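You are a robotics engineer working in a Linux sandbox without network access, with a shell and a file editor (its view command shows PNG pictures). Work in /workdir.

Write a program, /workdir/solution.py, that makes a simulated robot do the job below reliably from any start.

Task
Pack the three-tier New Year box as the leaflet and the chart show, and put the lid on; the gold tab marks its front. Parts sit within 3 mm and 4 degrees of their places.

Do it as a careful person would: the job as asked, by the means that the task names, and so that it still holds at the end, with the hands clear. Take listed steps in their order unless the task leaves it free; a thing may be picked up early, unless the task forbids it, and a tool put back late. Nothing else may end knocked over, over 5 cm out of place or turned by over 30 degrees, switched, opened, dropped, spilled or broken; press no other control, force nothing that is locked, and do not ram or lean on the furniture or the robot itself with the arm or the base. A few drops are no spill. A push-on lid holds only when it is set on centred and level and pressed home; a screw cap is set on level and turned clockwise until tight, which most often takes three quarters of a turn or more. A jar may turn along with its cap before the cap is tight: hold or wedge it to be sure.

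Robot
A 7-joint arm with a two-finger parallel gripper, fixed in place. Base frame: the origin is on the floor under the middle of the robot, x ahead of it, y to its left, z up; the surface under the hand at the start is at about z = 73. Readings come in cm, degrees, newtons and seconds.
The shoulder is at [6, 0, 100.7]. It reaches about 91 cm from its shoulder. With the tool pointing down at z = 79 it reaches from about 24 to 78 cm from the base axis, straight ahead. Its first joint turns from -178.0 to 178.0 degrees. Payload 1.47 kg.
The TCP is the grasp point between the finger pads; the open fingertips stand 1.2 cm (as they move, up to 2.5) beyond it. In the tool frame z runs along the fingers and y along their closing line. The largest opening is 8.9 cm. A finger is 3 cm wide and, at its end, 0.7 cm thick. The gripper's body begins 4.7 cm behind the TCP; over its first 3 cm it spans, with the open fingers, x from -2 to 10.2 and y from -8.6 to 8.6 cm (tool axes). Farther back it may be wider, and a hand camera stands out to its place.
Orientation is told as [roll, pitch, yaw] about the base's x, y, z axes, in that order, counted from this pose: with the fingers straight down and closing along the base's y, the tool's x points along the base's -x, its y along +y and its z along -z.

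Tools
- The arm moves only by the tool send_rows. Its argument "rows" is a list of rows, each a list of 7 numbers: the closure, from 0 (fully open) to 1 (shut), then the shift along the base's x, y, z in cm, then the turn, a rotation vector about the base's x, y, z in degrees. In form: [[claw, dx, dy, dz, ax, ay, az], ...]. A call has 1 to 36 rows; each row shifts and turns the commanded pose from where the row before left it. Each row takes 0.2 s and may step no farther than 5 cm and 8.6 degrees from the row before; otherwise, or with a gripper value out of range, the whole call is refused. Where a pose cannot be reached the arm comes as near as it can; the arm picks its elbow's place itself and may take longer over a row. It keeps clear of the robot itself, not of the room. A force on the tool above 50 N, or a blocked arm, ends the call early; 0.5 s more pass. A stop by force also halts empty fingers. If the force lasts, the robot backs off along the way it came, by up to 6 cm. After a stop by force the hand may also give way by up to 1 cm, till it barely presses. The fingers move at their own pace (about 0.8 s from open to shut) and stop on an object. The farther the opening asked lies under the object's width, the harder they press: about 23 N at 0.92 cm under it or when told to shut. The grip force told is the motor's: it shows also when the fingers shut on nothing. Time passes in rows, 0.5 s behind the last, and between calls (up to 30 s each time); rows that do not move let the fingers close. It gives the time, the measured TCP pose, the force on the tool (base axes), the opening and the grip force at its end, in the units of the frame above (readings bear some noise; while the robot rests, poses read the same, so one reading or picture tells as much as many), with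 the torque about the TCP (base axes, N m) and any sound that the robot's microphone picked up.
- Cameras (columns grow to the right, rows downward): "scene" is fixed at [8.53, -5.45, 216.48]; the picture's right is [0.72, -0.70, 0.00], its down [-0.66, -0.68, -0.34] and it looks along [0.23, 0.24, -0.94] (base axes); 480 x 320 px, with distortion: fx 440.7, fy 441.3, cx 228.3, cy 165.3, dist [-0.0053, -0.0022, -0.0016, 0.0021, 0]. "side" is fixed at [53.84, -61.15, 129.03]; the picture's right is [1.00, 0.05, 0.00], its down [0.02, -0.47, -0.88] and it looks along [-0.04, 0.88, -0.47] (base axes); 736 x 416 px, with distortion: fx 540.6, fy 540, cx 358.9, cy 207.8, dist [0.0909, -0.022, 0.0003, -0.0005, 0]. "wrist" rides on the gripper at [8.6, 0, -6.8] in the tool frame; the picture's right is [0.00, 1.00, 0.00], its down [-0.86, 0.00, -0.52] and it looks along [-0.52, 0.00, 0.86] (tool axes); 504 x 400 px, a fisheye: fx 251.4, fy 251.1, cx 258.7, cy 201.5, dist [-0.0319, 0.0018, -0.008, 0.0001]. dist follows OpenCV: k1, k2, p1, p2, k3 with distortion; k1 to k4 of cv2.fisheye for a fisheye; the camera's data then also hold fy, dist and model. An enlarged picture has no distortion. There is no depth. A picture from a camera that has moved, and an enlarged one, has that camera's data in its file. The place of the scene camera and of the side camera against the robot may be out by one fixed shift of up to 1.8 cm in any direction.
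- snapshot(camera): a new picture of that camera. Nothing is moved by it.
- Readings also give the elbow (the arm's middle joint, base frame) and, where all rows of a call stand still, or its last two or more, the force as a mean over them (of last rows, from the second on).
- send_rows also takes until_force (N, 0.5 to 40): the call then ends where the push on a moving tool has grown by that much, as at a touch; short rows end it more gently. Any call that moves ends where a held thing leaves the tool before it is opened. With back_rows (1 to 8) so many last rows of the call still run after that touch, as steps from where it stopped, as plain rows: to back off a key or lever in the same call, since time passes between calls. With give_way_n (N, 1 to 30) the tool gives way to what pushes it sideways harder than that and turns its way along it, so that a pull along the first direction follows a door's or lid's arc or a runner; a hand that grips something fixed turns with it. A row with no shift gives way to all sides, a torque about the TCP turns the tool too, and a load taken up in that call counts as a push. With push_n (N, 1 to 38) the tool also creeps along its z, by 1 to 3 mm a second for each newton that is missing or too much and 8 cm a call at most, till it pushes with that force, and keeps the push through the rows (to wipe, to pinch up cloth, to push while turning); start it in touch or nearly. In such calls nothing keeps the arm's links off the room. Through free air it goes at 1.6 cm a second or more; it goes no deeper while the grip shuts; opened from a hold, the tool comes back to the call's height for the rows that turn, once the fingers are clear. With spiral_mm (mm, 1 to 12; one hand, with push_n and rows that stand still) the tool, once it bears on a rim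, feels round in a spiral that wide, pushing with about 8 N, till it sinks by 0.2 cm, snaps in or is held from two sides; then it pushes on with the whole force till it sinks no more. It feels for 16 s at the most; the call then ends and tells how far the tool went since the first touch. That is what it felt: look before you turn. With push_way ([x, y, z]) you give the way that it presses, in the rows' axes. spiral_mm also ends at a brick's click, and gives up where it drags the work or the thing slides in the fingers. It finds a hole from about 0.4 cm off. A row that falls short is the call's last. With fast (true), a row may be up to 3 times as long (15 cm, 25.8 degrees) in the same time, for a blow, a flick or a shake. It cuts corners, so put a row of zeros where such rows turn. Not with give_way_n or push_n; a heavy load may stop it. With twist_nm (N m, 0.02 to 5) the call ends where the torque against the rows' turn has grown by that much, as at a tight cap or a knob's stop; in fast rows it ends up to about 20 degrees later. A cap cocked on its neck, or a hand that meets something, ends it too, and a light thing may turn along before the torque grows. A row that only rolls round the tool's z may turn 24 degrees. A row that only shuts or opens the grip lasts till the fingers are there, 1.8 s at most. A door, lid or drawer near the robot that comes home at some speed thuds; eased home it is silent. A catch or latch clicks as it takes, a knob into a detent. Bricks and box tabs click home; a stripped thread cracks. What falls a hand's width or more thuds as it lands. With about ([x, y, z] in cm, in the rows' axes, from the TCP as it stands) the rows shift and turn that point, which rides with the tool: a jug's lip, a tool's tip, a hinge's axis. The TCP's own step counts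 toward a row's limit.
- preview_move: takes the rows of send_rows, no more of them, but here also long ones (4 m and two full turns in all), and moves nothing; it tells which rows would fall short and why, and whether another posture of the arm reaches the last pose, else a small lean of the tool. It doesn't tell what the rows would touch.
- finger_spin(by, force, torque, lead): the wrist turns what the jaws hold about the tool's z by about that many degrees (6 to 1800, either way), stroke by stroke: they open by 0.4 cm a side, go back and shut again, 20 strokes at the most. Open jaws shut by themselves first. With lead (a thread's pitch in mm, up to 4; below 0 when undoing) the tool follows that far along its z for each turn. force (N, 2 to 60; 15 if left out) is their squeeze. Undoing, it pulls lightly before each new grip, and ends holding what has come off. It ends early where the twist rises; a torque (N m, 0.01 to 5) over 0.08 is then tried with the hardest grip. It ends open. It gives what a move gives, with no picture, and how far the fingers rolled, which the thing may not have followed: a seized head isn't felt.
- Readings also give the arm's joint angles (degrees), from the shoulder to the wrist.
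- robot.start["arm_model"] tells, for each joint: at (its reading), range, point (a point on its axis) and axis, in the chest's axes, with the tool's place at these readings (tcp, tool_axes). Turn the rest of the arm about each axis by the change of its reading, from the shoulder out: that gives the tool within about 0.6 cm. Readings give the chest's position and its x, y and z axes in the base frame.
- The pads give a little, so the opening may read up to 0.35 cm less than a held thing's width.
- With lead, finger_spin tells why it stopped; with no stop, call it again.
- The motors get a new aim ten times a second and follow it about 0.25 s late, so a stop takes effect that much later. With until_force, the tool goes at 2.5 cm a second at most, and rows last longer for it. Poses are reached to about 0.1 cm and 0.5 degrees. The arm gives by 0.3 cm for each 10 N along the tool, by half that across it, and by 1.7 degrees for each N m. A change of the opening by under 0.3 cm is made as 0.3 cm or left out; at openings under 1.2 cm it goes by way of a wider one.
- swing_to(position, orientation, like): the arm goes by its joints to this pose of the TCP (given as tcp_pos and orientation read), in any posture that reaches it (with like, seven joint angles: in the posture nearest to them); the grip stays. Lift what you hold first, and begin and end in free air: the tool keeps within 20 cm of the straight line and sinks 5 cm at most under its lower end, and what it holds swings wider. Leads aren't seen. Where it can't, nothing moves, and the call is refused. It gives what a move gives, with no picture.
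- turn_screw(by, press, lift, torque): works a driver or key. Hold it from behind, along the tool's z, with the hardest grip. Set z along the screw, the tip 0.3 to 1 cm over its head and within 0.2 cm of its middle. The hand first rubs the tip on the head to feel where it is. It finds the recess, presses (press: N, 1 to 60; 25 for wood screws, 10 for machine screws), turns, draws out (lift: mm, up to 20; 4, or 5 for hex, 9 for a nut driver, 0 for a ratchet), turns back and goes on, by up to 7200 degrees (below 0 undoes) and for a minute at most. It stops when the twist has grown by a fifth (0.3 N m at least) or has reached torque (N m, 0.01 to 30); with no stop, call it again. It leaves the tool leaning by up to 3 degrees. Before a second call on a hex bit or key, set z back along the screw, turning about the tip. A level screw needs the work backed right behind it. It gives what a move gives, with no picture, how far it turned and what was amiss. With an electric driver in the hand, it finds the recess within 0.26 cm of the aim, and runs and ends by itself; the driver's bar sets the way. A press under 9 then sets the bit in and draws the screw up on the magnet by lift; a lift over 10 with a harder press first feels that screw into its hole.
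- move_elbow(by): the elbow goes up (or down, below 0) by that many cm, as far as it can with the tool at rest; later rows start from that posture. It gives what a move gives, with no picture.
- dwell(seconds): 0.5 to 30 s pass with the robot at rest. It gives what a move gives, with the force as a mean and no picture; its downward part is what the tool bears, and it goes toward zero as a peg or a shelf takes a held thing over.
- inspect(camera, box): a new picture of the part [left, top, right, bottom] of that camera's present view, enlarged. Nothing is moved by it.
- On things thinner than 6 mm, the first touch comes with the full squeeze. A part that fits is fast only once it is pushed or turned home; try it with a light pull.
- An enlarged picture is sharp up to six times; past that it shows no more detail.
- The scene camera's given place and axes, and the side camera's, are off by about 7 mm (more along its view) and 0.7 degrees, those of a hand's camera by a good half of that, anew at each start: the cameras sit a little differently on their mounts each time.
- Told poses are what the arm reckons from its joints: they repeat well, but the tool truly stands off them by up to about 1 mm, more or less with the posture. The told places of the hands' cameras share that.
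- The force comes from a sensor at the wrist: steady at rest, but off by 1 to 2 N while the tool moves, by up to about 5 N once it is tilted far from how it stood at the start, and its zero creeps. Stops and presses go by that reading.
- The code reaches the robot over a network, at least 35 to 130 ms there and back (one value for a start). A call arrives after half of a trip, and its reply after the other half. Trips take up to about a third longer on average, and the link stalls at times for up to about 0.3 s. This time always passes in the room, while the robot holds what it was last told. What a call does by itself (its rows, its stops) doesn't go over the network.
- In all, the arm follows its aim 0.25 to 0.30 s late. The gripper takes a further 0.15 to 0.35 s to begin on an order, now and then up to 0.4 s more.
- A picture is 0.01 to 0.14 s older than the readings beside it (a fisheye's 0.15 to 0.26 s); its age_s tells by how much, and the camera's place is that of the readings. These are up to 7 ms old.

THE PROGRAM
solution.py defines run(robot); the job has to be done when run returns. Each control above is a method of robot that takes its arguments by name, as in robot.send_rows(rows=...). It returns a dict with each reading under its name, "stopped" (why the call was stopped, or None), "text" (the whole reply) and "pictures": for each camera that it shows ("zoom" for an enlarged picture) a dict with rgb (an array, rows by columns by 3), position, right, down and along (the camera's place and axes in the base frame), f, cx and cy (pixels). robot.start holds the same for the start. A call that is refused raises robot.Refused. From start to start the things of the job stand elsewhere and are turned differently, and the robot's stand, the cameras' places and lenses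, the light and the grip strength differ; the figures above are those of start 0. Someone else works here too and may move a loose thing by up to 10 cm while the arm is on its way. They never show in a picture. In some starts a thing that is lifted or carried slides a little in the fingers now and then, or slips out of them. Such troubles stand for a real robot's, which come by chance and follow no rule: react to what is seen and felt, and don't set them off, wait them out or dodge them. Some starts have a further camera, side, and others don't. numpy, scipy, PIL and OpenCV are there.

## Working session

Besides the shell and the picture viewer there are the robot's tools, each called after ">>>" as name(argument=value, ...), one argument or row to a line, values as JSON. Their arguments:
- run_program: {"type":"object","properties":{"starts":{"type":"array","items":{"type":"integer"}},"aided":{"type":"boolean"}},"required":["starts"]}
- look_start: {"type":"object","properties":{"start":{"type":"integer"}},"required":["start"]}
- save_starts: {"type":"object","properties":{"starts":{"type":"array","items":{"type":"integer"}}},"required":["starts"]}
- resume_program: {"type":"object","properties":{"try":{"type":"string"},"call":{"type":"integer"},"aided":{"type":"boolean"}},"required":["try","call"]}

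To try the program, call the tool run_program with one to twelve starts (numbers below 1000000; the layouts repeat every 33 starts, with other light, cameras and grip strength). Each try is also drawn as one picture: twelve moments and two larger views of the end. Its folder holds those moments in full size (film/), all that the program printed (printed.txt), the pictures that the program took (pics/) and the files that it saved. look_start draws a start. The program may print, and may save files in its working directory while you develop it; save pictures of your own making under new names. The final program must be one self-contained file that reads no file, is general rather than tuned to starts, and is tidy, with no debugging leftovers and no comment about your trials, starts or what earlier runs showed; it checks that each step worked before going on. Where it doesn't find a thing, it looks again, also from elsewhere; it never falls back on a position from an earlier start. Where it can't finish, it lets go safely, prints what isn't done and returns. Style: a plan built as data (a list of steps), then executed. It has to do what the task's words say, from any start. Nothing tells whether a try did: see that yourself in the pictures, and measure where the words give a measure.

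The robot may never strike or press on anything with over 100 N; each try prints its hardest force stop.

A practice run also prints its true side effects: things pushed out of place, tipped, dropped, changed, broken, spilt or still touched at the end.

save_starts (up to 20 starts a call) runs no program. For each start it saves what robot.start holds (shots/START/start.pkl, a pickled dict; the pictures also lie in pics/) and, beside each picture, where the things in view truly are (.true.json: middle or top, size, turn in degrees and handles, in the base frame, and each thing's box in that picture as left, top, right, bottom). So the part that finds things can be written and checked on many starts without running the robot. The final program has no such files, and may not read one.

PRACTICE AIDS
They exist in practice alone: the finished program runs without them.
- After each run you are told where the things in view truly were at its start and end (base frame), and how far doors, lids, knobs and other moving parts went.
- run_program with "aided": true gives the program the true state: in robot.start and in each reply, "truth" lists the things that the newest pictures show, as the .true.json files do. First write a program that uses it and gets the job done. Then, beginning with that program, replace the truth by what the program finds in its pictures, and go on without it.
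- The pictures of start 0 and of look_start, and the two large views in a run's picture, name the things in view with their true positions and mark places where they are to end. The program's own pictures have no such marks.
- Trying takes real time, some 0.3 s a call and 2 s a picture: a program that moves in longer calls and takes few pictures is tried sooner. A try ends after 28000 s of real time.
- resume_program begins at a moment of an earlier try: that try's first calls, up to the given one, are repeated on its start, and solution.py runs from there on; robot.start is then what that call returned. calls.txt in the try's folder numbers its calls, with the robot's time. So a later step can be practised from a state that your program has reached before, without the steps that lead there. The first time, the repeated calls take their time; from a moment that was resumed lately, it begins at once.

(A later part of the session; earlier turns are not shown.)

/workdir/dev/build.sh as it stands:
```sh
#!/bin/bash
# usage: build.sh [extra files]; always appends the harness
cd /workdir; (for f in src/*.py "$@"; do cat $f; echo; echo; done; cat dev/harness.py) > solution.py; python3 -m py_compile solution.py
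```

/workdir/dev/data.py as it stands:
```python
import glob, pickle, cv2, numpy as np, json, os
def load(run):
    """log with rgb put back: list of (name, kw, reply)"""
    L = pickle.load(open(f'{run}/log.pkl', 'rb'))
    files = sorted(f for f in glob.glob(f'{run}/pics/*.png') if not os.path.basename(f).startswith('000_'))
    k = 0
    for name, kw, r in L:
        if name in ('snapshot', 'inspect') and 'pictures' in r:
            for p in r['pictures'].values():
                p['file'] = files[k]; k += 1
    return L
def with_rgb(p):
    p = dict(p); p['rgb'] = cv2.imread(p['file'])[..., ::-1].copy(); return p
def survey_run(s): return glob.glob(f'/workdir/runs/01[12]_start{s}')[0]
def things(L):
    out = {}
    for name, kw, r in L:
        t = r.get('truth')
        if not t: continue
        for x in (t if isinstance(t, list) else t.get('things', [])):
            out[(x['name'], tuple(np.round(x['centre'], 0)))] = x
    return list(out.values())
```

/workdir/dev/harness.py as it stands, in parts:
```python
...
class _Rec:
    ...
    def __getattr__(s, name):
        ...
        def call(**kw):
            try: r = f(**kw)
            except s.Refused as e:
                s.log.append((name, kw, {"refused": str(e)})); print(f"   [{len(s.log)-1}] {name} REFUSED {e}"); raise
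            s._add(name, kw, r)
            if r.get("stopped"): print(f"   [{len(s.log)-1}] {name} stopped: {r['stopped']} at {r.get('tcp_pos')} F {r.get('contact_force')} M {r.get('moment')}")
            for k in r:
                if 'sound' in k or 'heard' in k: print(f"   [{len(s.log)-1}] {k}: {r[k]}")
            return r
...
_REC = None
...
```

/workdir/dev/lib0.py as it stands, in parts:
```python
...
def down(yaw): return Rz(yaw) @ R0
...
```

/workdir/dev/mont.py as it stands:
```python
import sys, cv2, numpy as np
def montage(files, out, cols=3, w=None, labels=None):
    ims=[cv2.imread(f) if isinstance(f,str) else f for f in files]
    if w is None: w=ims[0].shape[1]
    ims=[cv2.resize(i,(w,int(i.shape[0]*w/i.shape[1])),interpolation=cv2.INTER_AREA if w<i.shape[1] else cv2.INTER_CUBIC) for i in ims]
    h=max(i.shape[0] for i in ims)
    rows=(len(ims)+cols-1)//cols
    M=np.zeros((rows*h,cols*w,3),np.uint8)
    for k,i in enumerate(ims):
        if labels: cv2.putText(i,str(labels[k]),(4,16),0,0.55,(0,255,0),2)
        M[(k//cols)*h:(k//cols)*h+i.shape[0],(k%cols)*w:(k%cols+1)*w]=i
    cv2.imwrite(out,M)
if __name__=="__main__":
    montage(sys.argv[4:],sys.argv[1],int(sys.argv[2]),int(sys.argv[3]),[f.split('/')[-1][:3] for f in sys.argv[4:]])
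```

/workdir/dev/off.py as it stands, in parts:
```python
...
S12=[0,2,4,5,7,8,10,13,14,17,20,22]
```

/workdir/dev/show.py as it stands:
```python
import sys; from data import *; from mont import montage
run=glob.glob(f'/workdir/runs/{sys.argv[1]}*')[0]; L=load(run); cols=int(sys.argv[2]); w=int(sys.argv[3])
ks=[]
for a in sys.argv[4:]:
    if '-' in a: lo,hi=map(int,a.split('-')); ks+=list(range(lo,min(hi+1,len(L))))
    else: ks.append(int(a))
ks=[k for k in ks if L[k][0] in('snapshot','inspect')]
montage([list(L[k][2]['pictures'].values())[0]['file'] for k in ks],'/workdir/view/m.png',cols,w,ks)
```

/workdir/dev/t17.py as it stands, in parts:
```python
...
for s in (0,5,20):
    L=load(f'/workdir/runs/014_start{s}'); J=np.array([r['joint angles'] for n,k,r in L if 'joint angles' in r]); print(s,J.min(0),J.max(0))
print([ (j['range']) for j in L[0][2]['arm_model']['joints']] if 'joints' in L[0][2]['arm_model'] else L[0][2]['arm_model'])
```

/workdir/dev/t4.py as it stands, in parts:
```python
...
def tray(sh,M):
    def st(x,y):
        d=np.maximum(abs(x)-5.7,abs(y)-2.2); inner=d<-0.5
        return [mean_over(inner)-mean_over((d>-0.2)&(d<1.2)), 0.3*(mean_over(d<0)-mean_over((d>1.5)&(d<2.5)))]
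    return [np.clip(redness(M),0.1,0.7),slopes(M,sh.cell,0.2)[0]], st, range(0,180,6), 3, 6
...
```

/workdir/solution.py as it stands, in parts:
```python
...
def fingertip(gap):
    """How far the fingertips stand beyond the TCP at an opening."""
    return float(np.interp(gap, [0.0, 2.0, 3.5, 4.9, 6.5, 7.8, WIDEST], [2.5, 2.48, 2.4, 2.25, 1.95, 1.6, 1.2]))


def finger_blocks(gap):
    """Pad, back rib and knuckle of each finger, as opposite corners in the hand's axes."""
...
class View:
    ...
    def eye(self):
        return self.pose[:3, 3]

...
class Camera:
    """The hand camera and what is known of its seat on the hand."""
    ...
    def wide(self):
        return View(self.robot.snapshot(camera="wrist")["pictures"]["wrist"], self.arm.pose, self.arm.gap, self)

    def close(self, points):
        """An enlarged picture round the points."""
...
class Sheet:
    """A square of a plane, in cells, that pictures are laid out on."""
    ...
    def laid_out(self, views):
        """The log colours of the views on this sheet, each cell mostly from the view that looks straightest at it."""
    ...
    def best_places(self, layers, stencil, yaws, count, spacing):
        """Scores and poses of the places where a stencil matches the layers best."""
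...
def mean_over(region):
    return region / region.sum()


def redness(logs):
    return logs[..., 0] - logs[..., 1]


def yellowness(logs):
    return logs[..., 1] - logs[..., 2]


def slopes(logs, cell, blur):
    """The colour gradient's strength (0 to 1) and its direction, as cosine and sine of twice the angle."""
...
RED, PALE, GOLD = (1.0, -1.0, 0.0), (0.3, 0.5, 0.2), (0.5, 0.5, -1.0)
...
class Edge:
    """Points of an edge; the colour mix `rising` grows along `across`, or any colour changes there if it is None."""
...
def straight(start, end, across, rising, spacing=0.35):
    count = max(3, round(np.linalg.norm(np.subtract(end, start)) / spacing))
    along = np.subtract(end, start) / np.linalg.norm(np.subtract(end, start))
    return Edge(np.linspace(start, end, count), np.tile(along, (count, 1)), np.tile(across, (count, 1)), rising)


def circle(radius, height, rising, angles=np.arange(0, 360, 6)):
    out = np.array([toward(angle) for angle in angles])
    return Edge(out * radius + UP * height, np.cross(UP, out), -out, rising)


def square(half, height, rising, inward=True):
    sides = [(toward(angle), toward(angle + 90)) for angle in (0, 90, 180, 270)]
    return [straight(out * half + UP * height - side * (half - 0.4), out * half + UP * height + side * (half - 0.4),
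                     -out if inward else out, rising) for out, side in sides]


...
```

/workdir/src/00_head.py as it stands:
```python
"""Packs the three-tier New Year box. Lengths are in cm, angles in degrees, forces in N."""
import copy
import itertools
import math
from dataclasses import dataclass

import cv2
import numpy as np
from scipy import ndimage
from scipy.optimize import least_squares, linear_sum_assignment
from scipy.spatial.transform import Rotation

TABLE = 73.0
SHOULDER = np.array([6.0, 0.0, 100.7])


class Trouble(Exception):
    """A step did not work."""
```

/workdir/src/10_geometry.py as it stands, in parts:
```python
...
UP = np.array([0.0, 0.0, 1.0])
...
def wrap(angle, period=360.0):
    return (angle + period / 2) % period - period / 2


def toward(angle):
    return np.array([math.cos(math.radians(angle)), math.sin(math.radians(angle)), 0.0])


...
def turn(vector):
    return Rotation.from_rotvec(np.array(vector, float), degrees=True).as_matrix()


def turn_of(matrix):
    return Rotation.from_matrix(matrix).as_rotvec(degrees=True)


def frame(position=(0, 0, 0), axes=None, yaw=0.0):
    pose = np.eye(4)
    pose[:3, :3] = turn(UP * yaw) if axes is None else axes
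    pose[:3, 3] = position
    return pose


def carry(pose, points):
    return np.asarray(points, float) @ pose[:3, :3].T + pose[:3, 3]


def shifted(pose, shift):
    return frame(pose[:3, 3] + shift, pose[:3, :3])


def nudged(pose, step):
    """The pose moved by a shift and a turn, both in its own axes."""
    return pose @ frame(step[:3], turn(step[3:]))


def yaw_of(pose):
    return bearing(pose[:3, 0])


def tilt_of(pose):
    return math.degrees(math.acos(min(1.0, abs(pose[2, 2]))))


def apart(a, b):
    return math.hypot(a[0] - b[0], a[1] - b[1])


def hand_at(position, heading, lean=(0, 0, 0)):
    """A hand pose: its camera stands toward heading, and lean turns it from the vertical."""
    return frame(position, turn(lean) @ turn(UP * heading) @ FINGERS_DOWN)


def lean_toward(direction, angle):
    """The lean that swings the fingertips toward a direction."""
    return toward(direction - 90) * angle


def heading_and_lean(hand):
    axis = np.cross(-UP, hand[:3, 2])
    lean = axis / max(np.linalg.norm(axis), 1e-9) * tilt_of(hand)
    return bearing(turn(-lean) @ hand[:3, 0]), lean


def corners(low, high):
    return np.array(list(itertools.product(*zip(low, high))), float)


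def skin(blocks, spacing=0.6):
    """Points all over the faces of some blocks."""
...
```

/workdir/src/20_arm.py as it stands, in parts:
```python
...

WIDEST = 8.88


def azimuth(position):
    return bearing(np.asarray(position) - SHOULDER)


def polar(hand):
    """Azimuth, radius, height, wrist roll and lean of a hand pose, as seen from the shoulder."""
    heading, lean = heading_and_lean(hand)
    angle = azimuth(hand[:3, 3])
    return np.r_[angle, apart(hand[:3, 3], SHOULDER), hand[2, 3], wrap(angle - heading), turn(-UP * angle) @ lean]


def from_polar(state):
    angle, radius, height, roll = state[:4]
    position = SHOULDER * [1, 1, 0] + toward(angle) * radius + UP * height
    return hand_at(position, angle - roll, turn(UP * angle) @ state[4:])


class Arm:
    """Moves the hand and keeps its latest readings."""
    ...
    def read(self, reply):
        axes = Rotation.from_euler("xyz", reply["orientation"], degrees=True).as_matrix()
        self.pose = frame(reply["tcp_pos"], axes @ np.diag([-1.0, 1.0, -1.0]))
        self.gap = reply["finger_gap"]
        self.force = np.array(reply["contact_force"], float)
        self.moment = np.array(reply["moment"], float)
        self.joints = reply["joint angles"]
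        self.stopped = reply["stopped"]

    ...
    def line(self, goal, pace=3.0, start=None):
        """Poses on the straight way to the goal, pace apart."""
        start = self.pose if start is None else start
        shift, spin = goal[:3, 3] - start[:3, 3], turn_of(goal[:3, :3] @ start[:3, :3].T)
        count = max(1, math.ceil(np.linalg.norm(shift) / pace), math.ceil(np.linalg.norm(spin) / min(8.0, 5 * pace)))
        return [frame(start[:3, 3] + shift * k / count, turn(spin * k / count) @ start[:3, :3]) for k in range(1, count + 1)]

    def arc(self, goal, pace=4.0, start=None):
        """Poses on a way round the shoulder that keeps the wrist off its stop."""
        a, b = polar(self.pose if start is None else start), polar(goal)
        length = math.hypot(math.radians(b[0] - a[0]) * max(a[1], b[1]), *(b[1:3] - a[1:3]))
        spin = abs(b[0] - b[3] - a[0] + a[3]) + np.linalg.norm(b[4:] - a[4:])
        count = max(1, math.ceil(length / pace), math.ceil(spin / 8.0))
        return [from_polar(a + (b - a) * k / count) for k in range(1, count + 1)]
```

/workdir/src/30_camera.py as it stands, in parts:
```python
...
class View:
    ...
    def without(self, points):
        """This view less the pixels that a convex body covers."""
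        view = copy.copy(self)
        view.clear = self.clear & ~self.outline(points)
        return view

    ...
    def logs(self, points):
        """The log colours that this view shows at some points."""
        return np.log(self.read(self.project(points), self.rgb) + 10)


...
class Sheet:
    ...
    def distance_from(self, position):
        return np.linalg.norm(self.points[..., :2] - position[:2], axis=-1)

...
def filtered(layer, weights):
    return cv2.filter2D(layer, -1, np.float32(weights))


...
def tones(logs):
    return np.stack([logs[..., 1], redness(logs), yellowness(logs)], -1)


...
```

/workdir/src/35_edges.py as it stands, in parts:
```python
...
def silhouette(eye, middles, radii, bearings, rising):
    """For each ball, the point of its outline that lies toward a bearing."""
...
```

```bash
cd /workdir && grep -h MOVED runs/014_start*/printed.txt | cut -c1-150 | head -40; cd dev; python3 - <<'E'
from off import *
import pickle
for s in range(23):
    L=load(survey_run(s)); T=things(L)
    b=[t for t in T if 'footed' in t['name']][0]; D=[t for t in T if 'divider' in t['name']]
    B=frame(b['centre'],yaw=b['yaw'])
    d=min(np.abs(carry(np.linalg.inv(B),t['centre'])[:2]).max() for t in D)
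    c=min(np.abs(carry(np.linalg.inv(B),t['centre'])[:2]).max() for t in T if 'cup' in t['name'])
    o=min(np.abs(carry(np.linalg.inv(B),t['centre'])[:2]).max() for t in T if 'lacquer' in t['name'])
    print(s,'rack %.1f cup %.1f tier/lid %.1f'%(d,c,o),[t['centre'][2] for t in T if 'lacquer' in t['name']], L[0][2]['arm_model']['joints'][1]['point'] if 'joints' in L[0][2]['arm_model'] else list(L[0][2]['arm_model'])[:3], L[0][2]['chest position'])
E
grep -v '^$' /workdir/runs/014_start4/printed.txt | grep divider | head -12 | cut -c1-200
```

```text
   MOVED footed bottom tier [42.0, 37.8, 76.5] -> [39.3, 36.3, 76.5] -46.0 0 call 140
0 rack 38.3 cup 15.4 tier/lid 20.7 [75.9, 75.9, 74.6] ['at', 'range', 'point'] [0.01, 0.01, 100.7]
1 rack 41.0 cup 15.0 tier/lid 20.8 [75.9, 75.9, 74.6] ['at', 'range', 'point'] [-0.01, -0.02, 100.7]
2 rack 37.8 cup 15.8 tier/lid 18.9 [75.9, 75.9, 74.6] ['at', 'range', 'point'] [-0.02, -0.01, 100.68]
3 rack 35.5 cup 14.4 tier/lid 18.1 [75.9, 75.9, 74.6] ['at', 'range', 'point'] [0.0, -0.01, 100.71]
4 rack 37.9 cup 13.3 tier/lid 19.5 [75.9, 75.9, 74.6] ['at', 'range', 'point'] [0.0, 0.01, 100.7]
5 rack 37.7 cup 18.4 tier/lid 18.2 [75.9, 75.9, 74.6] ['at', 'range', 'point'] [0.0, 0.01, 100.7]
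6 rack 40.5 cup 14.4 tier/lid 21.1 [75.9, 75.9, 74.6] ['at', 'range', 'point'] [0.0, 0.0, 100.7]
7 rack 36.2 cup 18.7 tier/lid 21.9 [75.9, 75.9, 74.6] ['at', 'range', 'point'] [-0.01, 0.01, 100.7]
8 rack 41.2 cup 16.1 tier/lid 20.1 [75.9, 75.9, 74.6] ['at', 'range', 'point'] [-0.01, 0.0, 100.71]
9 rack 40.8 cup 14.1 tier/lid 19.9 [75.9, 75.9, 74.6] ['at', 'range', 'point'] [-0.01, 0.03, 100.73]
10 rack 38.9 cup 15.4 tier/lid 19.0 [75.9, 75.9, 74.6] ['at', 'range', 'point'] [-0.01, 0.01, 100.69]
11 rack 42.6 cup 16.8 tier/lid 19.6 [75.9, 75.9, 74.6] ['at', 'range', 'point'] [-0.0, 0.0, 100.7]
12 rack 41.9 cup 15.0 tier/lid 22.5 [75.9, 75.9, 74.6] ['at', 'range', 'point'] [-0.01, 0.01, 100.69]
13 rack 41.1 cup 16.5 tier/lid 19.8 [75.9, 75.9, 74.6] ['at', 'range', 'point'] [-0.01, 0.0, 100.69]
14 rack 40.8 cup 16.9 tier/lid 20.8 [75.9, 75.9, 74.6] ['at', 'range', 'point'] [0.01, 0.0, 100.7]
15 rack 40.8 cup 15.1 tier/lid 18.6 [75.9, 75.9, 74.6] ['at', 'range', 'point'] [-0.01, 0.01, 100.7]
16 rack 42.5 cup 15.1 tier/lid 20.0 [75.9, 75.9, 74.6] ['at', 'range', 'point'] [-0.0, -0.01, 100.7]
17 rack 42.0 cup 13.3 tier/lid 20.6 [75.9, 75.9, 74.6] ['at', 'range', 'point'] [0.01, 0.01, 100.71]
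18 rack 40.5 cup 13.5 tier/lid 20.5 [75.9, 75.9, 74.6] ['at', 'range', 'point'] [0.01, -0.02, 100.69]
19 rack 40.2 cup 16.4 tier/lid 19.6 [75.9, 75.9, 74.6] ['at', 'range', 'point'] [0.01, 0.02, 100.68]
20 rack 39.0 cup 13.6 tier/lid 20.3 [75.9, 75.9, 74.6] ['at', 'range', 'point'] [-0.01, 0.01, 100.7]
21 rack 38.9 cup 19.5 tier/lid 18.7 [75.9, 75.9, 74.6] ['at', 'range', 'point'] [-0.01, -0.0, 100.7]
22 rack 36.7 cup 14.7 tier/lid 19.8 [75.9, 75.9, 74.6] ['at', 'range', 'point'] [0.01, 0.01, 100.71]
  [146] hover long divider c [49.9, 43.4, 75.6] yaw -88.0 tilt 0 inhand [ 0.   0.1 15.3] gap 1.53 F [-0.3  0.  -0.2] M [ 0.01 -0.06  0.  ]
  [153] gripped long divider c [49.9, 43.4, 75.6] yaw -88.0 tilt 0 inhand [-0.   0.   2.9] gap 0.39 F [ 0.  -0.1  0.3] M [0.02 0.   0.01]
  [155] lifted long divider c [49.9, 43.4, 85.1] yaw -88.0 tilt 0 inhand [-0.  -0.   2.9] gap 0.39 F [-0.2 -0.3 -0.6] M [ 0.04 -0.03  0.  ]
  [159] carried long divider c [55.4, 5.7, 85.0] yaw -88.0 tilt 0 inhand [-0.  0.  3.] gap 0.39 F [ 0.   0.4 -0.7] M [-0.05  0.    0.  ]
  [162] back long divider c [49.9, 43.4, 85.1] yaw -88.0 tilt 0 inhand [ 0.  -0.   2.9] gap 0.39 F [-0.2 -0.3 -1. ] M [ 0.05 -0.04  0.  ]
  [164] low long divider c [49.9, 43.5, 77.1] yaw -88.0 tilt 0 inhand [0.  0.  2.9] gap 0.39 F [ 0.1 -0.4  0. ] M [0.06 0.   0.01]
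  [167] down long divider c [49.9, 43.4, 75.6] yaw -88.0 tilt 0 inhand [ 0.  -0.1  2.9] gap 0.39 F [-0.1 -0.1  0.9] M [-0.03 -0.01  0.01]
  [170] released long divider c [49.9, 43.4, 75.6] yaw -88.0 tilt 0 inhand [-0.  -0.1 12.4] gap 1.47 F [ 0.  -0.3 -0.9] M [ 0.04  0.   -0.01]
  [174] hover long divider c [43.9, 43.2, 75.6] yaw -88.0 tilt 0 inhand [-0.   0.  15.4] gap 1.47 F [ 0.1  0.2 -0.5] M [-0.03  0.01  0.  ]
  [181] gripped long divider c [43.8, 43.2, 75.6] yaw -88.0 tilt 0 inhand [-0.1 -0.1  2.9] gap 0.39 F [ 0.  -0.1 -0.2] M [ 0.02 -0.02  0.01]
  [183] lifted long divider c [43.8, 43.2, 85.1] yaw -88.0 tilt 0 inhand [-0.1 -0.1  2.9] gap 0.39 F [ 0.  -0.3  0.2] M [ 0.05 -0.01  0.  ]
  [186] carried long divider c [55.5, 5.6, 85.1] yaw -88.0 tilt 0 inhand [-0.1  0.1  2.9] gap 0.39 F [ 0.   0.  -0.5] M [ 0.01 -0.01  0.  ]
```

```bash
cd /workdir/dev && python3 show.py 014_start4 3 500 150 156 159 329 332 380; python3 - <<'E'
from off import *
L=load('/workdir/runs/014_start10')
last=None
for k,(n,kw,r) in enumerate(L):
    for t in r.get('truth') or []:
        if 'footed' in t['name'] and (last is None or abs(np.subtract(t['centre'],last)).max()>0.15): print(k,t['centre'],t['yaw'],r.get('tcp_pos')); last=t['centre']
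for s in S12:
    L=load(f'/workdir/runs/014_start{s}'); last={}
    for k,(n,kw,r) in enumerate(L[:140]):
        for t in r.get('truth') or []:
            if 'cup' in t['name']:
                if t['name'] in last and abs(np.subtract(t['centre'],last[t['name']]['centre'])).max()>0.5: print(s,k,t['name'],last[t['name']]['centre'],last[t['name']]['yaw'],'->',t['centre'],t['yaw'],t['tilt'])
                last[t['name']]=t
E
```

```text
0 [42.0, 37.8, 76.5] -44.0 [28.81, 38.15, 102.31]
30 [39.3, 36.3, 76.5] -46.0 [42.35, 38.63, 86.96]
```

View /workdir/view/m.png

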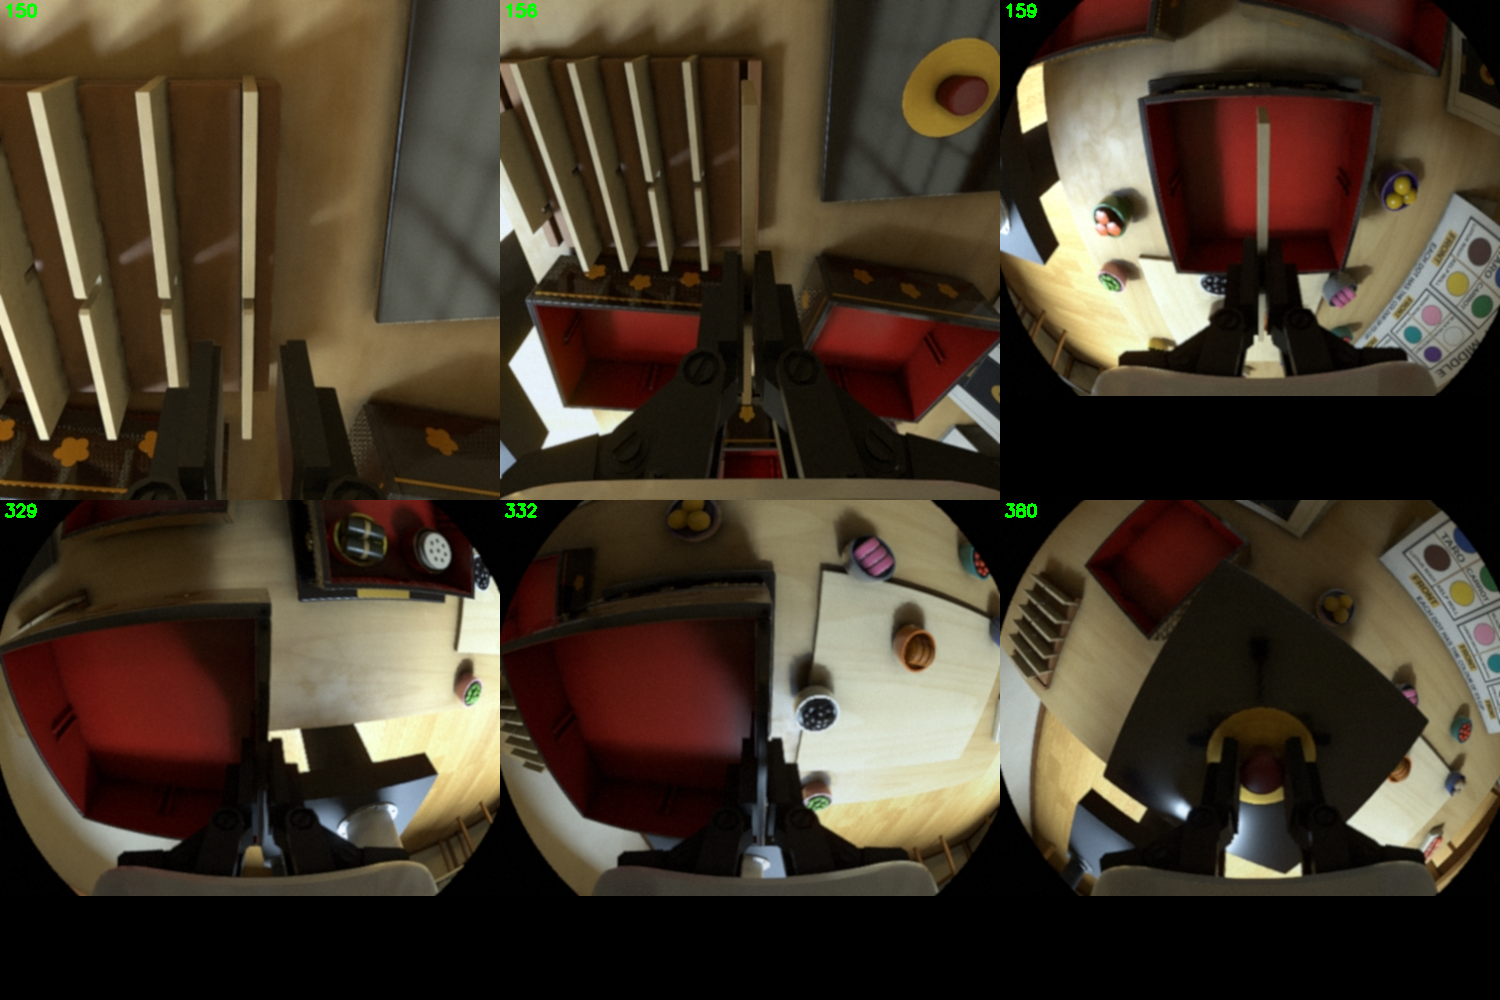

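```bash
cd /workdir && cp -r src src_old2 && python3 - <<'E'
import re
def sub(f, a, b):
    s=open(f).read(); assert a in s, (f,a); open(f,'w').write(s.replace(a,b,1))

# ---- head
sub('src/00_head.py','''class Trouble(Exception):
    """A step did not work."""
''','''class Trouble(Exception):
    """Something did not work, and may work at another go."""


class NotThere(Trouble):
    """A part is not where it was last seen."""
''')
# ---- geometry
sub('src/10_geometry.py','''def nudged(pose, step):''','''def raised(pose, height):
    return shifted(pose, UP * max(0.0, height - pose[2, 3]))


def turned(pose, yaw):
    return pose @ frame(yaw=yaw)


def nudged(pose, step):''')
sub('src/10_geometry.py','''def hand_at(''','''def angle_between(a, b):
    return float(np.linalg.norm(turn_of(a[:3, :3].T @ b[:3, :3])))


def hand_at(''')
# ---- arm
s=open('src/20_arm.py').read()
i=s.index('    def arc(')
s=s[:i]+'''    def arc(self, goal, pace=4.0, start=None):
        """Poses on a way to the goal that keeps away from the shoulder, and the wrist off its stop."""
        start = self.pose if start is None else start
        a, b = polar(start), polar(goal)
        length = math.hypot(math.radians(b[0] - a[0]) * max(a[1], b[1]), *(b[1:3] - a[1:3]))
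        spin = abs(b[0] - b[3] - a[0] + a[3]) + np.linalg.norm(b[4:] - a[4:])
        count, poses = max(1, math.ceil(length / pace), math.ceil(spin / 8.0)), []
        for share in np.arange(1, count + 1) / count:
            state, chord = a + (b - a) * share, start[:3, 3] + (goal[:3, 3] - start[:3, 3]) * share
            state[:2] = azimuth(chord), max(apart(chord, SHOULDER), min(a[1], b[1], 45.0))
            poses.append(from_polar(state))
        return poses

    def set_opening(self, opening):
        """Sets the opening that the next rows ask for."""
        self.claw = float(np.clip(1 - opening / WIDEST, 0, 1))

    def move_fingers(self, opening):
        self.set_opening(opening)
        self.follow([self.pose], rest=0)

    def square_up(self):
        """Swings to a high pose with the elbow on top."""
        angle = azimuth(self.pose[:3, 3])
        pose = from_polar(np.r_[angle, 45, 105, 0, 0, 0, 0])
        orientation = Rotation.from_matrix(pose[:3, :3] @ READ_AXES).as_euler("xyz", degrees=True)
        self.read(self.robot.swing_to(position=pose[:3, 3].tolist(), orientation=orientation.tolist(),
                                      like=[angle, 0, 0, 105, 0, 75, 0]))
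'''
s=s.replace('WIDEST = 8.88\n','WIDEST = 8.88\nREAD_AXES = np.diag([-1.0, 1.0, -1.0])\n').replace('axes @ np.diag([-1.0, 1.0, -1.0]))','axes @ READ_AXES)')
open('src/20_arm.py','w').write(s)
E
cat > src/40_parts.py <<'E'
# ---------------------------------------------------------------- the parts

PAD = 1.6


@dataclass
class Grip:
    """A hand pose in a part's axes, with the opening to come in with."""
    hand: np.ndarray
    opening: float
    cost: float = 0.0


def pinch(point, width, deep, pitch=0.0, heading=0.0):
    """The hand pose whose pads, shut to width, reach deep under a point; pitch swings the fingertips toward heading."""
    rise = PAD * (math.cos(math.radians(pitch)) + abs(math.sin(math.radians(pitch)))) - deep
    pad = frame(np.add(point, UP * rise), turn(UP * heading) @ turn(lean_toward(0, pitch)))
    return pad @ hand_at(UP * (fingertip(width) - PAD), 0)


class Part:
    """A thing of the job. Its origin is the middle of its top rim, edge or face."""
    blocks = ()                         # its body, as opposite corners
    period = 360                        # the turn after which it looks the same
    level = TABLE                       # the height at which a survey looks for it
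    yaws = (0,)                         # the turns in which a survey looks for it
    freedom = (0.4, 0.4, 0.3, 1, 1, 3)  # how far a first guess of its pose may be out
    sure = 0.6                          # the support from which a measurement counts
    grips = ()                          # grips for packing it
    rough_grips = ()                    # grips that only do for bringing it to a better place
    width = parting = 0.0               # the opening that holds it, and the one that lets it go in the box
    play = None                         # how it may shift and turn in the fingers, if that can be seen
    aside = 0.0                         # how far off it is held so as not to hide the box
    slant = frame()                     # its pose when let go, from its place in the box
    seat = 0.0                          # its height over the rim of the tier that takes it
    leeway = 0.35                       # how high over that it may be felt to stop
    press = 0.0                         # the push that sends it home

    def __init__(self, name, pose=None):
        self.name, self.pose = name, pose

    @property
    def position(self):
        return self.pose[:3, 3]

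    def hull(self, margin=0.0, pose=None):
        points = np.concatenate([corners(*block) for block in self.blocks])
        return carry(self.pose if pose is None else pose, corners(points.min(0) - margin, points.max(0) + margin))

    def distance_to(self, points):
        """How far points lie from its footprint."""
        half = np.abs(self.hull(pose=frame())).max(0)[:2]
        return np.linalg.norm(np.maximum(np.abs(carry(np.linalg.inv(self.pose), points)[..., :2]) - half, 0), axis=-1)

    def matched(self, views, plane, reach, yaws):
        """The score and pose of its stencil's best match on a plane, within reach of the plane's middle."""
        sheet = Sheet(plane, reach + 11, 0.12)
        layers = self.layers(sheet.laid_out(views), sheet.cell)
        return sheet.best_places(layers, self.stencil, yaws, sheet.distance_from(plane[:3, 3]) <= reach)[0]

    def measure(self, views, reach=3.0):
        """Its pose within reach of where it was, and how well the views bear that out (0 to 1)."""
        return fit(self, views, self.matched(views, self.pose, reach, range(-12, 13, 3))[1], self.freedom)

    def refine(self, view):
        """Like measure, where its pose is nearly known."""
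        return fit(self, [view], self.pose, self.freedom)


class Tier(Part):
    blocks = [((-7.8, 7.3, -5.8), (7.8, 7.8, 0)), ((-7.8, -7.8, -5.8), (7.8, -7.3, 0)),
              ((7.3, -7.8, -5.8), (7.8, 7.8, 0)), ((-7.8, -7.8, -5.8), (-7.3, 7.8, 0))]
    period, level, yaws = 90, TABLE + 5.8, range(0, 90, 4)
    grips = [Grip(pinch((0, y, 0), 0.5, 1.55), 2.4) for y in (7.55, -7.55)]
    width, parting, play = 0.5, 1.6, (0.2, 0.2, 0.4, 2, 1.5, 1)
    aside, seat, press = 3.3, 5.2, 6.0

    @staticmethod
    def layers(logs, cell):
        return [np.clip((redness(logs) - 0.35) / 0.4, 0, 1)]

    @staticmethod
    def stencil(x, y):
        out = np.maximum(abs(x), abs(y))
        return [mean_over((out > 5.5) & (out < 7.2)) - mean_over((out > 7.5) & (out < 8.7))]

    def edges(self, eye):
        return square(7.31, 0, RED)


class BottomTier(Tier):
    """The footed tier; y points from the gold tab to the back."""
    blocks = Tier.blocks + [((-8.8, -9.6, -7.0), (8.8, 8.8, -5.9))]
    level = TABLE + 7.0

    def face_front(self, views):
        """Turns its axes to the gold tab. Tells by how much that side outshines the others."""
        x, y = np.meshgrid(np.linspace(-6, 6, 61), np.linspace(-8.9, -8.35, 5))
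        sides, shine = [turned(self.pose, yaw) for yaw in (0, 90, 180, 270)], []
        for side in sides:
            view = min(views, key=lambda view: carry(np.linalg.inv(side), view.eye)[1])
            gold = yellowness(view.logs(carry(side, np.stack([x, y, 0 * x - 6.1], -1))))
            shine.append(np.median(gold[abs(x) < 2.6]) - np.median(gold[abs(x) > 3.6]))
        self.pose = sides[int(np.argmax(shine))]
        return max(shine) - sorted(shine)[-2]


class Lid(Part):
    blocks = [((-7.8, -7.8, -1.15), (7.8, 7.8, 0)), ((-1.1, -1.1, 0), (1.1, 1.1, 2.05))]
    period, level, yaws = 90, TABLE + 1.15, range(0, 90, 5)
    grips = [Grip(pinch((0, 0, 2.05), 2.25, 1.55, pitch), 4.5, abs(pitch) / 15) for pitch in (0, 12, 20, 28, 36, -12, -20)]
    width, parting, play = 2.25, 4.0, (0.3, 0.2, 0.4, 1.5, 2, 2)
    aside, seat, press = 3.3, 0.55, 12.0

    @staticmethod
    def layers(logs, cell):
        return [np.minimum(yellowness(logs), 1.0) + 0.3 * logs[..., 1]]

    @staticmethod
    def stencil(x, y):
        out, radius = np.maximum(abs(x), abs(y)), np.hypot(x, y)
        return [0.6 * mean_over((radius > 1.5) & (radius < 2.8)) - 0.5 * mean_over((radius > 3.4) & (radius < 5))
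                + 0.4 * mean_over((out > 8.1) & (out < 9)) - 0.5 * mean_over((out > 6) & (out < 7.5))]

    def edges(self, eye):
        outline = square(7.8, 0, None, inward=False)
        for edge in outline:
            if edge.across[0] @ eye > 7.8:
                edge.points[:, 2] = -0.55
        return outline + [circle(3.0, 0.03, GOLD)]


class Divider(Part):
    """A long divider with its notch up; x runs along it."""
    half = 7.2
    blocks = [((-half, -0.2, -3.6), (half, 0.2, 0))]
    period, freedom = 180, (0.2, 0.3, 0.15, 0, 0, 2)
    grips = [Grip(pinch((-1.2, 0, 0), 0.4, 1.5), 1.5)]
    width, parting, play = 0.4, 1.4, (0.25, 0.1, 0.4, 0, 0.7, 0.5)
    seat, leeway, press = -1.4, 0.8, 6.0

    def edges(self, eye):
        edges = [straight((0.4 - self.half, y, 0), (self.half - 0.4, y, 0), (0, -5 * y, 0), PALE, 0.4) for y in (0.2, -0.2)]
        return edges + [straight((x, -0.08, 0), (x, 0.08, 0), (-x / self.half, 0, 0), PALE, 0.02) for x in (self.half, -self.half)]


class CrossDivider(Divider):
    """A long divider with its notch down. It is held where the fingers clear the one that it crosses."""
    grips = [Grip(pinch((-2.2, 0, 0), 0.4, 1.5), 1.5)]


class ShortDivider(Divider):
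    """The short divider; its notch is underneath, at x = 3.2."""
    half = 4.0
    blocks = [((-half, -0.2, -3.6), (half, 0.2, 0))]
    period = 360
    grips = [Grip(pinch((-2.0, 0, 0), 0.4, 1.5), 1.5), Grip(pinch((0.9, 0, 0), 0.4, 1.5, heading=180), 1.5, 0.5)]


class Rack(Part):
    """The rack with its dividers; y points from the short one to the hindmost."""
    blocks = [((-7.3, -9.0, -4.4), (7.3, 9.0, -2.4))]
    level, yaws, freedom = TABLE + 4.4, range(0, 360, 3), (0.4, 0.4, 0, 0, 0, 3)
    slots = [("first lower divider", Divider, 7.5), ("second lower divider", Divider, 4.5), ("third lower divider", Divider, 1.5),
             ("first crossing divider", CrossDivider, -1.5), ("second crossing divider", CrossDivider, -4.5),
             ("short divider", ShortDivider, -7.5)]

    @staticmethod
    def layers(logs, cell):
        return [logs[..., 1]]

    @staticmethod
    def stencil(x, y):
        span, off = (abs(x) < np.where(y < -6, 3.8, 7)) & (abs(y) < 9), abs(y % 3 - 1.5)
        return [mean_over(span & (off < 0.25)) - mean_over(span & (off > 0.6))]

    def measure(self, views, reach=1.2):
        yaws = [half_turn + yaw for half_turn in (0, 180) for yaw in (-3, -1.5, 0, 1.5, 3)]
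        return fit(self, views, self.matched(views, self.pose, reach, yaws)[1], self.freedom, (0.4, 0.2, 0.1))

    def dividers(self):
        return [kind(name, self.pose @ frame((0, y, 0))) for name, kind, y in self.slots]

    def edges(self, eye):
        return [Edge(edge.points + (0, y, 0), edge.along, edge.across, edge.rising)
                for name, kind, y in self.slots for edge in kind(name).edges(eye)]


class Cup(Part):
    blocks = [((-2.2, -1.2, -2.65), (2.2, 1.2, 1.0)), ((-1.2, -2.2, -2.65), (1.2, 2.2, 1.0))]
    period, level, freedom, sure = 15, TABLE + 3.1, (0.5, 0.5, 0.6, 15, 15, 0), 0.5
    grips = [Grip(pinch((0, 0, 0), 4.55, 1.6), opening, cost) for opening, cost in ((7.0, 0.0), (5.8, 1.0))]
    rough_grips = [Grip(pinch((0, 0, 0), 4.55, 1.6, pitch), 7.0, abs(pitch) / 15) for pitch in (0, 12, 24, 34, 42, 50, -12, -24)]
    width, parting, seat, leeway = 4.55, 5.0, -2.35, 1.5
    # Tones of the food and of the rim against the wood round them, and the weight of each tone.
    foods = {"taro": (-0.19, 0.02, -0.02, -0.80, -0.34, -0.75), "carrot": (-0.55, 0.59, 0.37, -0.40, -0.58, 0.17),
             "lotus root": (0.18, -0.11, -0.19, -0.90, 0.15, -0.07), "kelp roll": (-1.06, -0.16, 0.06, -0.06, -0.01, 0.59),
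             "black bean": (-1.44, 0.00, -0.22, 0.22, -0.12, -0.25), "chestnut": (-0.04, 0.07, 1.06, -0.80, 0.16, -0.79),
             "green bean": (-0.20, -0.51, 0.58, -0.09, 0.18, -0.38), "salmon roe": (-1.07, 0.84, 0.27, -0.17, -0.87, -0.31),
             "fish cake": (-0.43, 0.44, -0.52, -0.36, -0.17, -0.36), "egg roll": (-0.63, 0.36, 0.48, -0.41, 0.42, 0.52)}
    weights = np.float32([0.5, 1.0, 1.0, 0.25, 0.7, 0.6])

    @classmethod
    def layers(cls, logs, cell):
        radius = Sheet(frame(), 5.0, cell).distance_from(UP)
        around = mean_over((radius > 3.2) & (radius < 5))
        seen = np.dstack([filtered(tones(logs), mean_over(ring) - around) for ring in (radius < 1.4, abs(radius - 2.08) < 0.23)])
        blurred = np.float32(list(cls.foods.values())) * np.float32([0.8] * 3 + [0.45] * 3)
        return slopes(logs, cell, 0.2) + [np.min([np.linalg.norm((seen - food) * cls.weights, axis=-1) for food in blurred], axis=0)]

    @staticmethod
    def stencil(x, y):
        radius, angle = np.hypot(x, y), 2 * np.arctan2(y, x)
        ring = mean_over((radius > 1.6) & (radius < 2.7))
        return [0.2 * mean_over(radius < 1.5) - 0.4 * mean_over((radius > 3.2) & (radius < 5)),
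                ring * np.cos(angle), ring * np.sin(angle), -0.7 * (radius == 0)]

    @staticmethod
    def rim_stencil(x, y):
        radius, angle = np.hypot(x, y), 2 * np.arctan2(y, x)
        ring = mean_over(np.exp(-((radius - 2.3) / 0.06) ** 2) + 0.7 * np.exp(-((radius - 2.1) / 0.06) ** 2))
        return [ring * np.cos(angle), ring * np.sin(angle)]

    def edges(self, eye):
        return [circle(2.3, 0, None), circle(2.1, 0, None)]

    def matched(self, views, plane, reach, yaws=(0,)):
        sheet = Sheet(plane, reach + 2.5, 0.06)
        layers = np.mean([slopes(sheet.laid_out([view]), sheet.cell, 0.05)[1:] for view in views], axis=0)
        return sheet.best_places(layers, self.rim_stencil, yaws, sheet.distance_from(plane[:3, 3]) <= reach)[0]

    def on_planes(self, views, planes, reach, freedom):
        score, guess = max((self.matched(views, plane, reach) for plane in planes), key=lambda match: match[0])
        pose, support = fit(self, views, guess, freedom, (0.09, 0.07, 0.05))
        return pose, min(score, support + 0.2)

    def measure(self, views, reach=2.2):
        """A cup stands on the table, on the board or aslant on the board's edge."""
        leans = [(2.65, (0, 0, 0)), (3.65, (0, 0, 0))]
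        leans += [(3.25, toward(360 * k / count) * tilt) for tilt, count in ((14, 8), (24, 12)) for k in range(count)]
        planes = [frame((*self.position[:2], TABLE + height), turn(lean)) for height, lean in leans]
        return self.on_planes(views, planes, reach, self.freedom)

    def refine(self, view):
        return self.on_planes([view], [self.pose], 1.4, (0.5, 0.5, 0.2, 0, 0, 0))

    def unlikeness(self, view):
        """How far its colours lie from those of each food; a printed dot is like none."""
        def ring(inner, outer, height):
            points = [[toward(angle) * radius + UP * height for angle in range(0, 360, 6)] for radius in np.linspace(inner, outer, 7)]
            return view.logs(carry(self.pose, points)).reshape(-1, 3)

        food, rim, wood = ring(0.5, 1.4, 0.8), ring(2.13, 2.27, 0), tones(ring(3.6, 4.4, -2))
        wood = np.median(wood[wood[:, 0] >= np.median(wood[:, 0])], axis=0)
        seen = np.r_[np.median(tones(food), axis=0) - wood, np.median(tones(rim), axis=0) - wood]
        plain = food.std(0).mean() < 0.09
        return {name: 9.0 if plain else float(np.linalg.norm((seen - known) * self.weights)) for name, known in self.foods.items()}


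class Tray(Part):
    """The prawn tray. There is no room for fingers beside it in the box, so it is held by one end and
    stood on the other."""
    blocks = [((-5.7, -2.2, -2.0), (5.7, 2.2, 0)), ((-5.2, -1.6, 0), (5.2, 1.6, 1.7))]
    period, level, yaws = 180, TABLE + 3.2, range(0, 180, 6)
    freedom, sure = (0.5, 0.5, 0.6, 10, 6, 4), 0.55
    grips = [Grip(pinch((-4.3, 0, 0), 4.35, 1.55, 20), 6.5)]
    rough_grips = [Grip(pinch((0, 0, 0), 4.35, 1.1, pitch), 7.0, abs(pitch) / 15) for pitch in (0, 15, 30, 45, -15)]
    width, parting, play = 4.35, 4.9, (0.3, 0.1, 0.4, 0, 4, 0.5)
    slant = frame((5.7, 0, -2.0), turn((0, 20, 0))) @ frame((-5.7, 0, 2.0))
    seat, leeway = -3.0, 1.0
    # Middle and radius of the segments of one prawn, from head to tail; the other lies the other way round.
    segments = np.array([(-4.4 + 8.8 * k, 0.69 + 0.53 * math.sin(math.pi * k), 0.84 - 0.44 * k, 0.79 - 0.41 * k)
                         for k in np.linspace(0, 1, 8)])

    @staticmethod
    def layers(logs, cell):
        return [np.clip(redness(logs), 0.1, 0.7), slopes(logs, cell, 0.2)[0]]

    @classmethod
    def stencil(cls, x, y):
        out = np.maximum(abs(x) - 5.7, abs(y) - 2.2)
        prawns = np.any([np.hypot((side * x - a) / 0.85, (side * y - b) / radius) < 1
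                         for a, b, _, radius in cls.segments for side in (1, -1)], axis=0)
        return [mean_over(prawns) - mean_over(~prawns & (out < 0.8)), 0.5 * (mean_over(out < -0.5) - mean_over((out > 1.5) & (out < 4)))]

    def edges(self, eye):
        balls = [(*segment, angle - 1.8 * segment[0]) for segment in self.segments for angle in (90, -90)]
        balls += [(-4.49, 0.66, 0.84, 0.74, angle) for angle in range(120, 241, 20)]
        balls += [(4.95, 0.54, 0.4, 0.25, angle) for angle in (-30, 0, 30)]
        balls = np.r_[balls, np.multiply(balls, (-1, -1, 1, 1, 1)) + (0, 0, 0, 0, 180)]
        sides = [straight((-5.2, y, -0.1), (5.2, y, -0.1), (0, -y / 2.25, 0), None, 0.7) for y in (2.25, -2.25) if eye[1] / y < 1]
        return [silhouette(eye, balls[:, :3], balls[:, 3], balls[:, 4], RED)] + sides

    def measure(self, views, reach=3.0):
        """It lies on the table, on the board or aslant on the board's edge."""
        planes = [frame((*self.position[:2], TABLE + height), yaw=yaw_of(self.pose)) for height in (2.6, 3.1, 3.6)]
        prawns = max((self.matched(views, plane, reach, range(-15, 16, 3)) for plane in planes), key=lambda match: match[0])[1]
        guesses = [nudged(prawns, [0, 0, 0, roll, 0, 0]) @ frame(-0.6 * UP) for roll in (0, 14, -14)]
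        guesses = [fit(self, views, guess, (0.5, 0.5, 0.5, 4, 6, 4), (0.5, 0.3))[0] for guess in guesses]
        return max((fit(self, views, guess, self.freedom, (0.25, 0.15, 0.1)) for guess in guesses), key=lambda found: found[1])

    def refine(self, view):
        return fit(self, [view], self.pose, (0.4, 0.4, 0.2, 0, 0, 2), (0.4, 0.25, 0.15, 0.1))
E
cat > src/50_room.py <<'E'
# ---------------------------------------------------------------- room for the hand

HAND_BLOCKS = [((-3.8, -5.5, -16.0), (3.8, 5.5, -6.5)),
               ((7.0, -1.8, -10.5), (11.5, 1.8, -5.6)),
               ((3.0, -1.0, -14.0), (8.0, 1.0, -8.5)),
               ((-6.5, -3.0, -14.0), (0.0, 3.0, -9.0)),
               ((-5.0, -5.0, -30.0), (5.0, 5.0, -16.0))]
PAPER_LEAN = 29.0


def hand_blocks(gap):
    return finger_blocks(gap) + HAND_BLOCKS


def hand_corners(hand, gap):
    return carry(hand, np.concatenate([corners(*block) for block in hand_blocks(gap)]))


def reachable(hand, spare=0.8):
    """Whether the arm gets to a hand pose with some stretch and wrist roll to spare."""
    angle, radius, _, roll = polar(hand)[:4]
    along = hand[:3, 2]
    outward = toward(angle) - along * (toward(angle) @ along)
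    wrist = hand[:3, 3] - 24.7 * along - 7.6 * outward / np.linalg.norm(outward)
    return 13.0 < np.linalg.norm(wrist - SHOULDER) < 64.9 - spare and radius > 20.0 and abs(roll) < 150


def within_reach(hand):
    """The pose, drawn in toward the shoulder if it is too far out."""
    while not reachable(hand, 0.3) and apart(hand[:3, 3], SHOULDER) > 50 and abs(polar(hand)[3]) < 150:
        hand = shifted(hand, -toward(azimuth(hand[:3, 3])) * 0.25)
    return hand


def overlook(angle, radius):
    """A hand pose high over the table whose camera looks down near a place given from the shoulder."""
    return from_polar(np.r_[angle, np.clip(radius - 3, 34, 60), 108, 0, lean_toward(0, 26)])


def over(position):
    return overlook(azimuth(position), apart(position, SHOULDER))


class Scene:
    """The parts as they were last seen, and the room that they leave."""

    def __init__(self):
        self.parts = {}
        self.packed = []
        self.papers = []

    @property
    def top_tier(self):
        return [part for part in self.packed if isinstance(part, Tier)][-1]

    def others(self, part):
        return [other for other in self.parts.values() if other is not part and other.pose is not None]

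    def height(self, without=None):
        return max([BottomTier.level] + [part.hull()[:, 2].max() for part in self.others(without)])

    def move_box(self, pose):
        """Takes a new pose of the top tier; all that is packed goes along."""
        change = pose @ np.linalg.inv(self.top_tier.pose)
        for part in self.packed:
            part.pose = change @ part.pose

    def place_papers(self, back):
        """The leaflet and the chart lean back behind the hindmost parts, roughly across a direction."""
        for angle in (back - 8, back + 8):
            foot = max((part.hull() @ toward(angle)).max() for part in self.parts.values()) + 1.5
            normal = turn(lean_toward(angle, -PAPER_LEAN)) @ toward(angle)
            self.papers.append((normal, normal @ (toward(angle) * foot + UP * TABLE)))

    def in_papers(self, points):
        """How deep some points reach into the space where the papers may stand."""
        return max([0.0] + [(points @ normal).max() - offset for normal, offset in self.papers])

    def obstacles(self, without, box_height=None):
        """Points all over the other parts; with box_height, as they will be once the box has grown to that."""
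        points = [carry(part.pose, skin(part.blocks)) for part in self.others(without)]
        if box_height:
            tier = self.top_tier
            points.append(carry(tier.pose, skin([((-7.8, -7.8, 0), (7.8, 7.8, box_height - tier.position[2]))])))
        return np.concatenate(points)

    def cost(self, hand, opening, obstacles):
        """How awkward a hand pose is; infinite where it can't be had."""
        body = hand_corners(hand, opening)
        if not reachable(hand) or body[:, 2].min() < TABLE + 0.15:
            return math.inf
        local, room = carry(np.linalg.inv(hand), obstacles), 1.2
        local = local[(np.abs(local[:, 1]) < 10) & (local[:, 2] < 4) & (np.abs(local[:, 0] - 2.5) < 10.5)]
        for low, high in hand_blocks(opening):
            beyond = np.abs(local - np.add(low, high) / 2) - np.abs(np.subtract(high, low)) / 2
            room = np.linalg.norm(np.maximum(beyond, 0), axis=1).min(initial=room)
        return math.inf if room < 0.2 else 2 * (1.2 - room) + self.in_papers(body) + (polar(hand)[3] / 100) ** 2

    def ways_to_grip(self, part, grips, obstacles, pose=None):
        """Cost, grip and the part's pose as that grip takes it, for all that can be had, best first."""
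        stances = [turned(part.pose if pose is None else pose, yaw) for yaw in range(0, 360, part.period)]
        ways = [(grip.cost + self.cost(stance @ grip.hand, grip.opening, obstacles), grip, stance)
                for grip in grips for stance in stances]
        return sorted((way for way in ways if way[0] < math.inf), key=lambda way: way[0])
E
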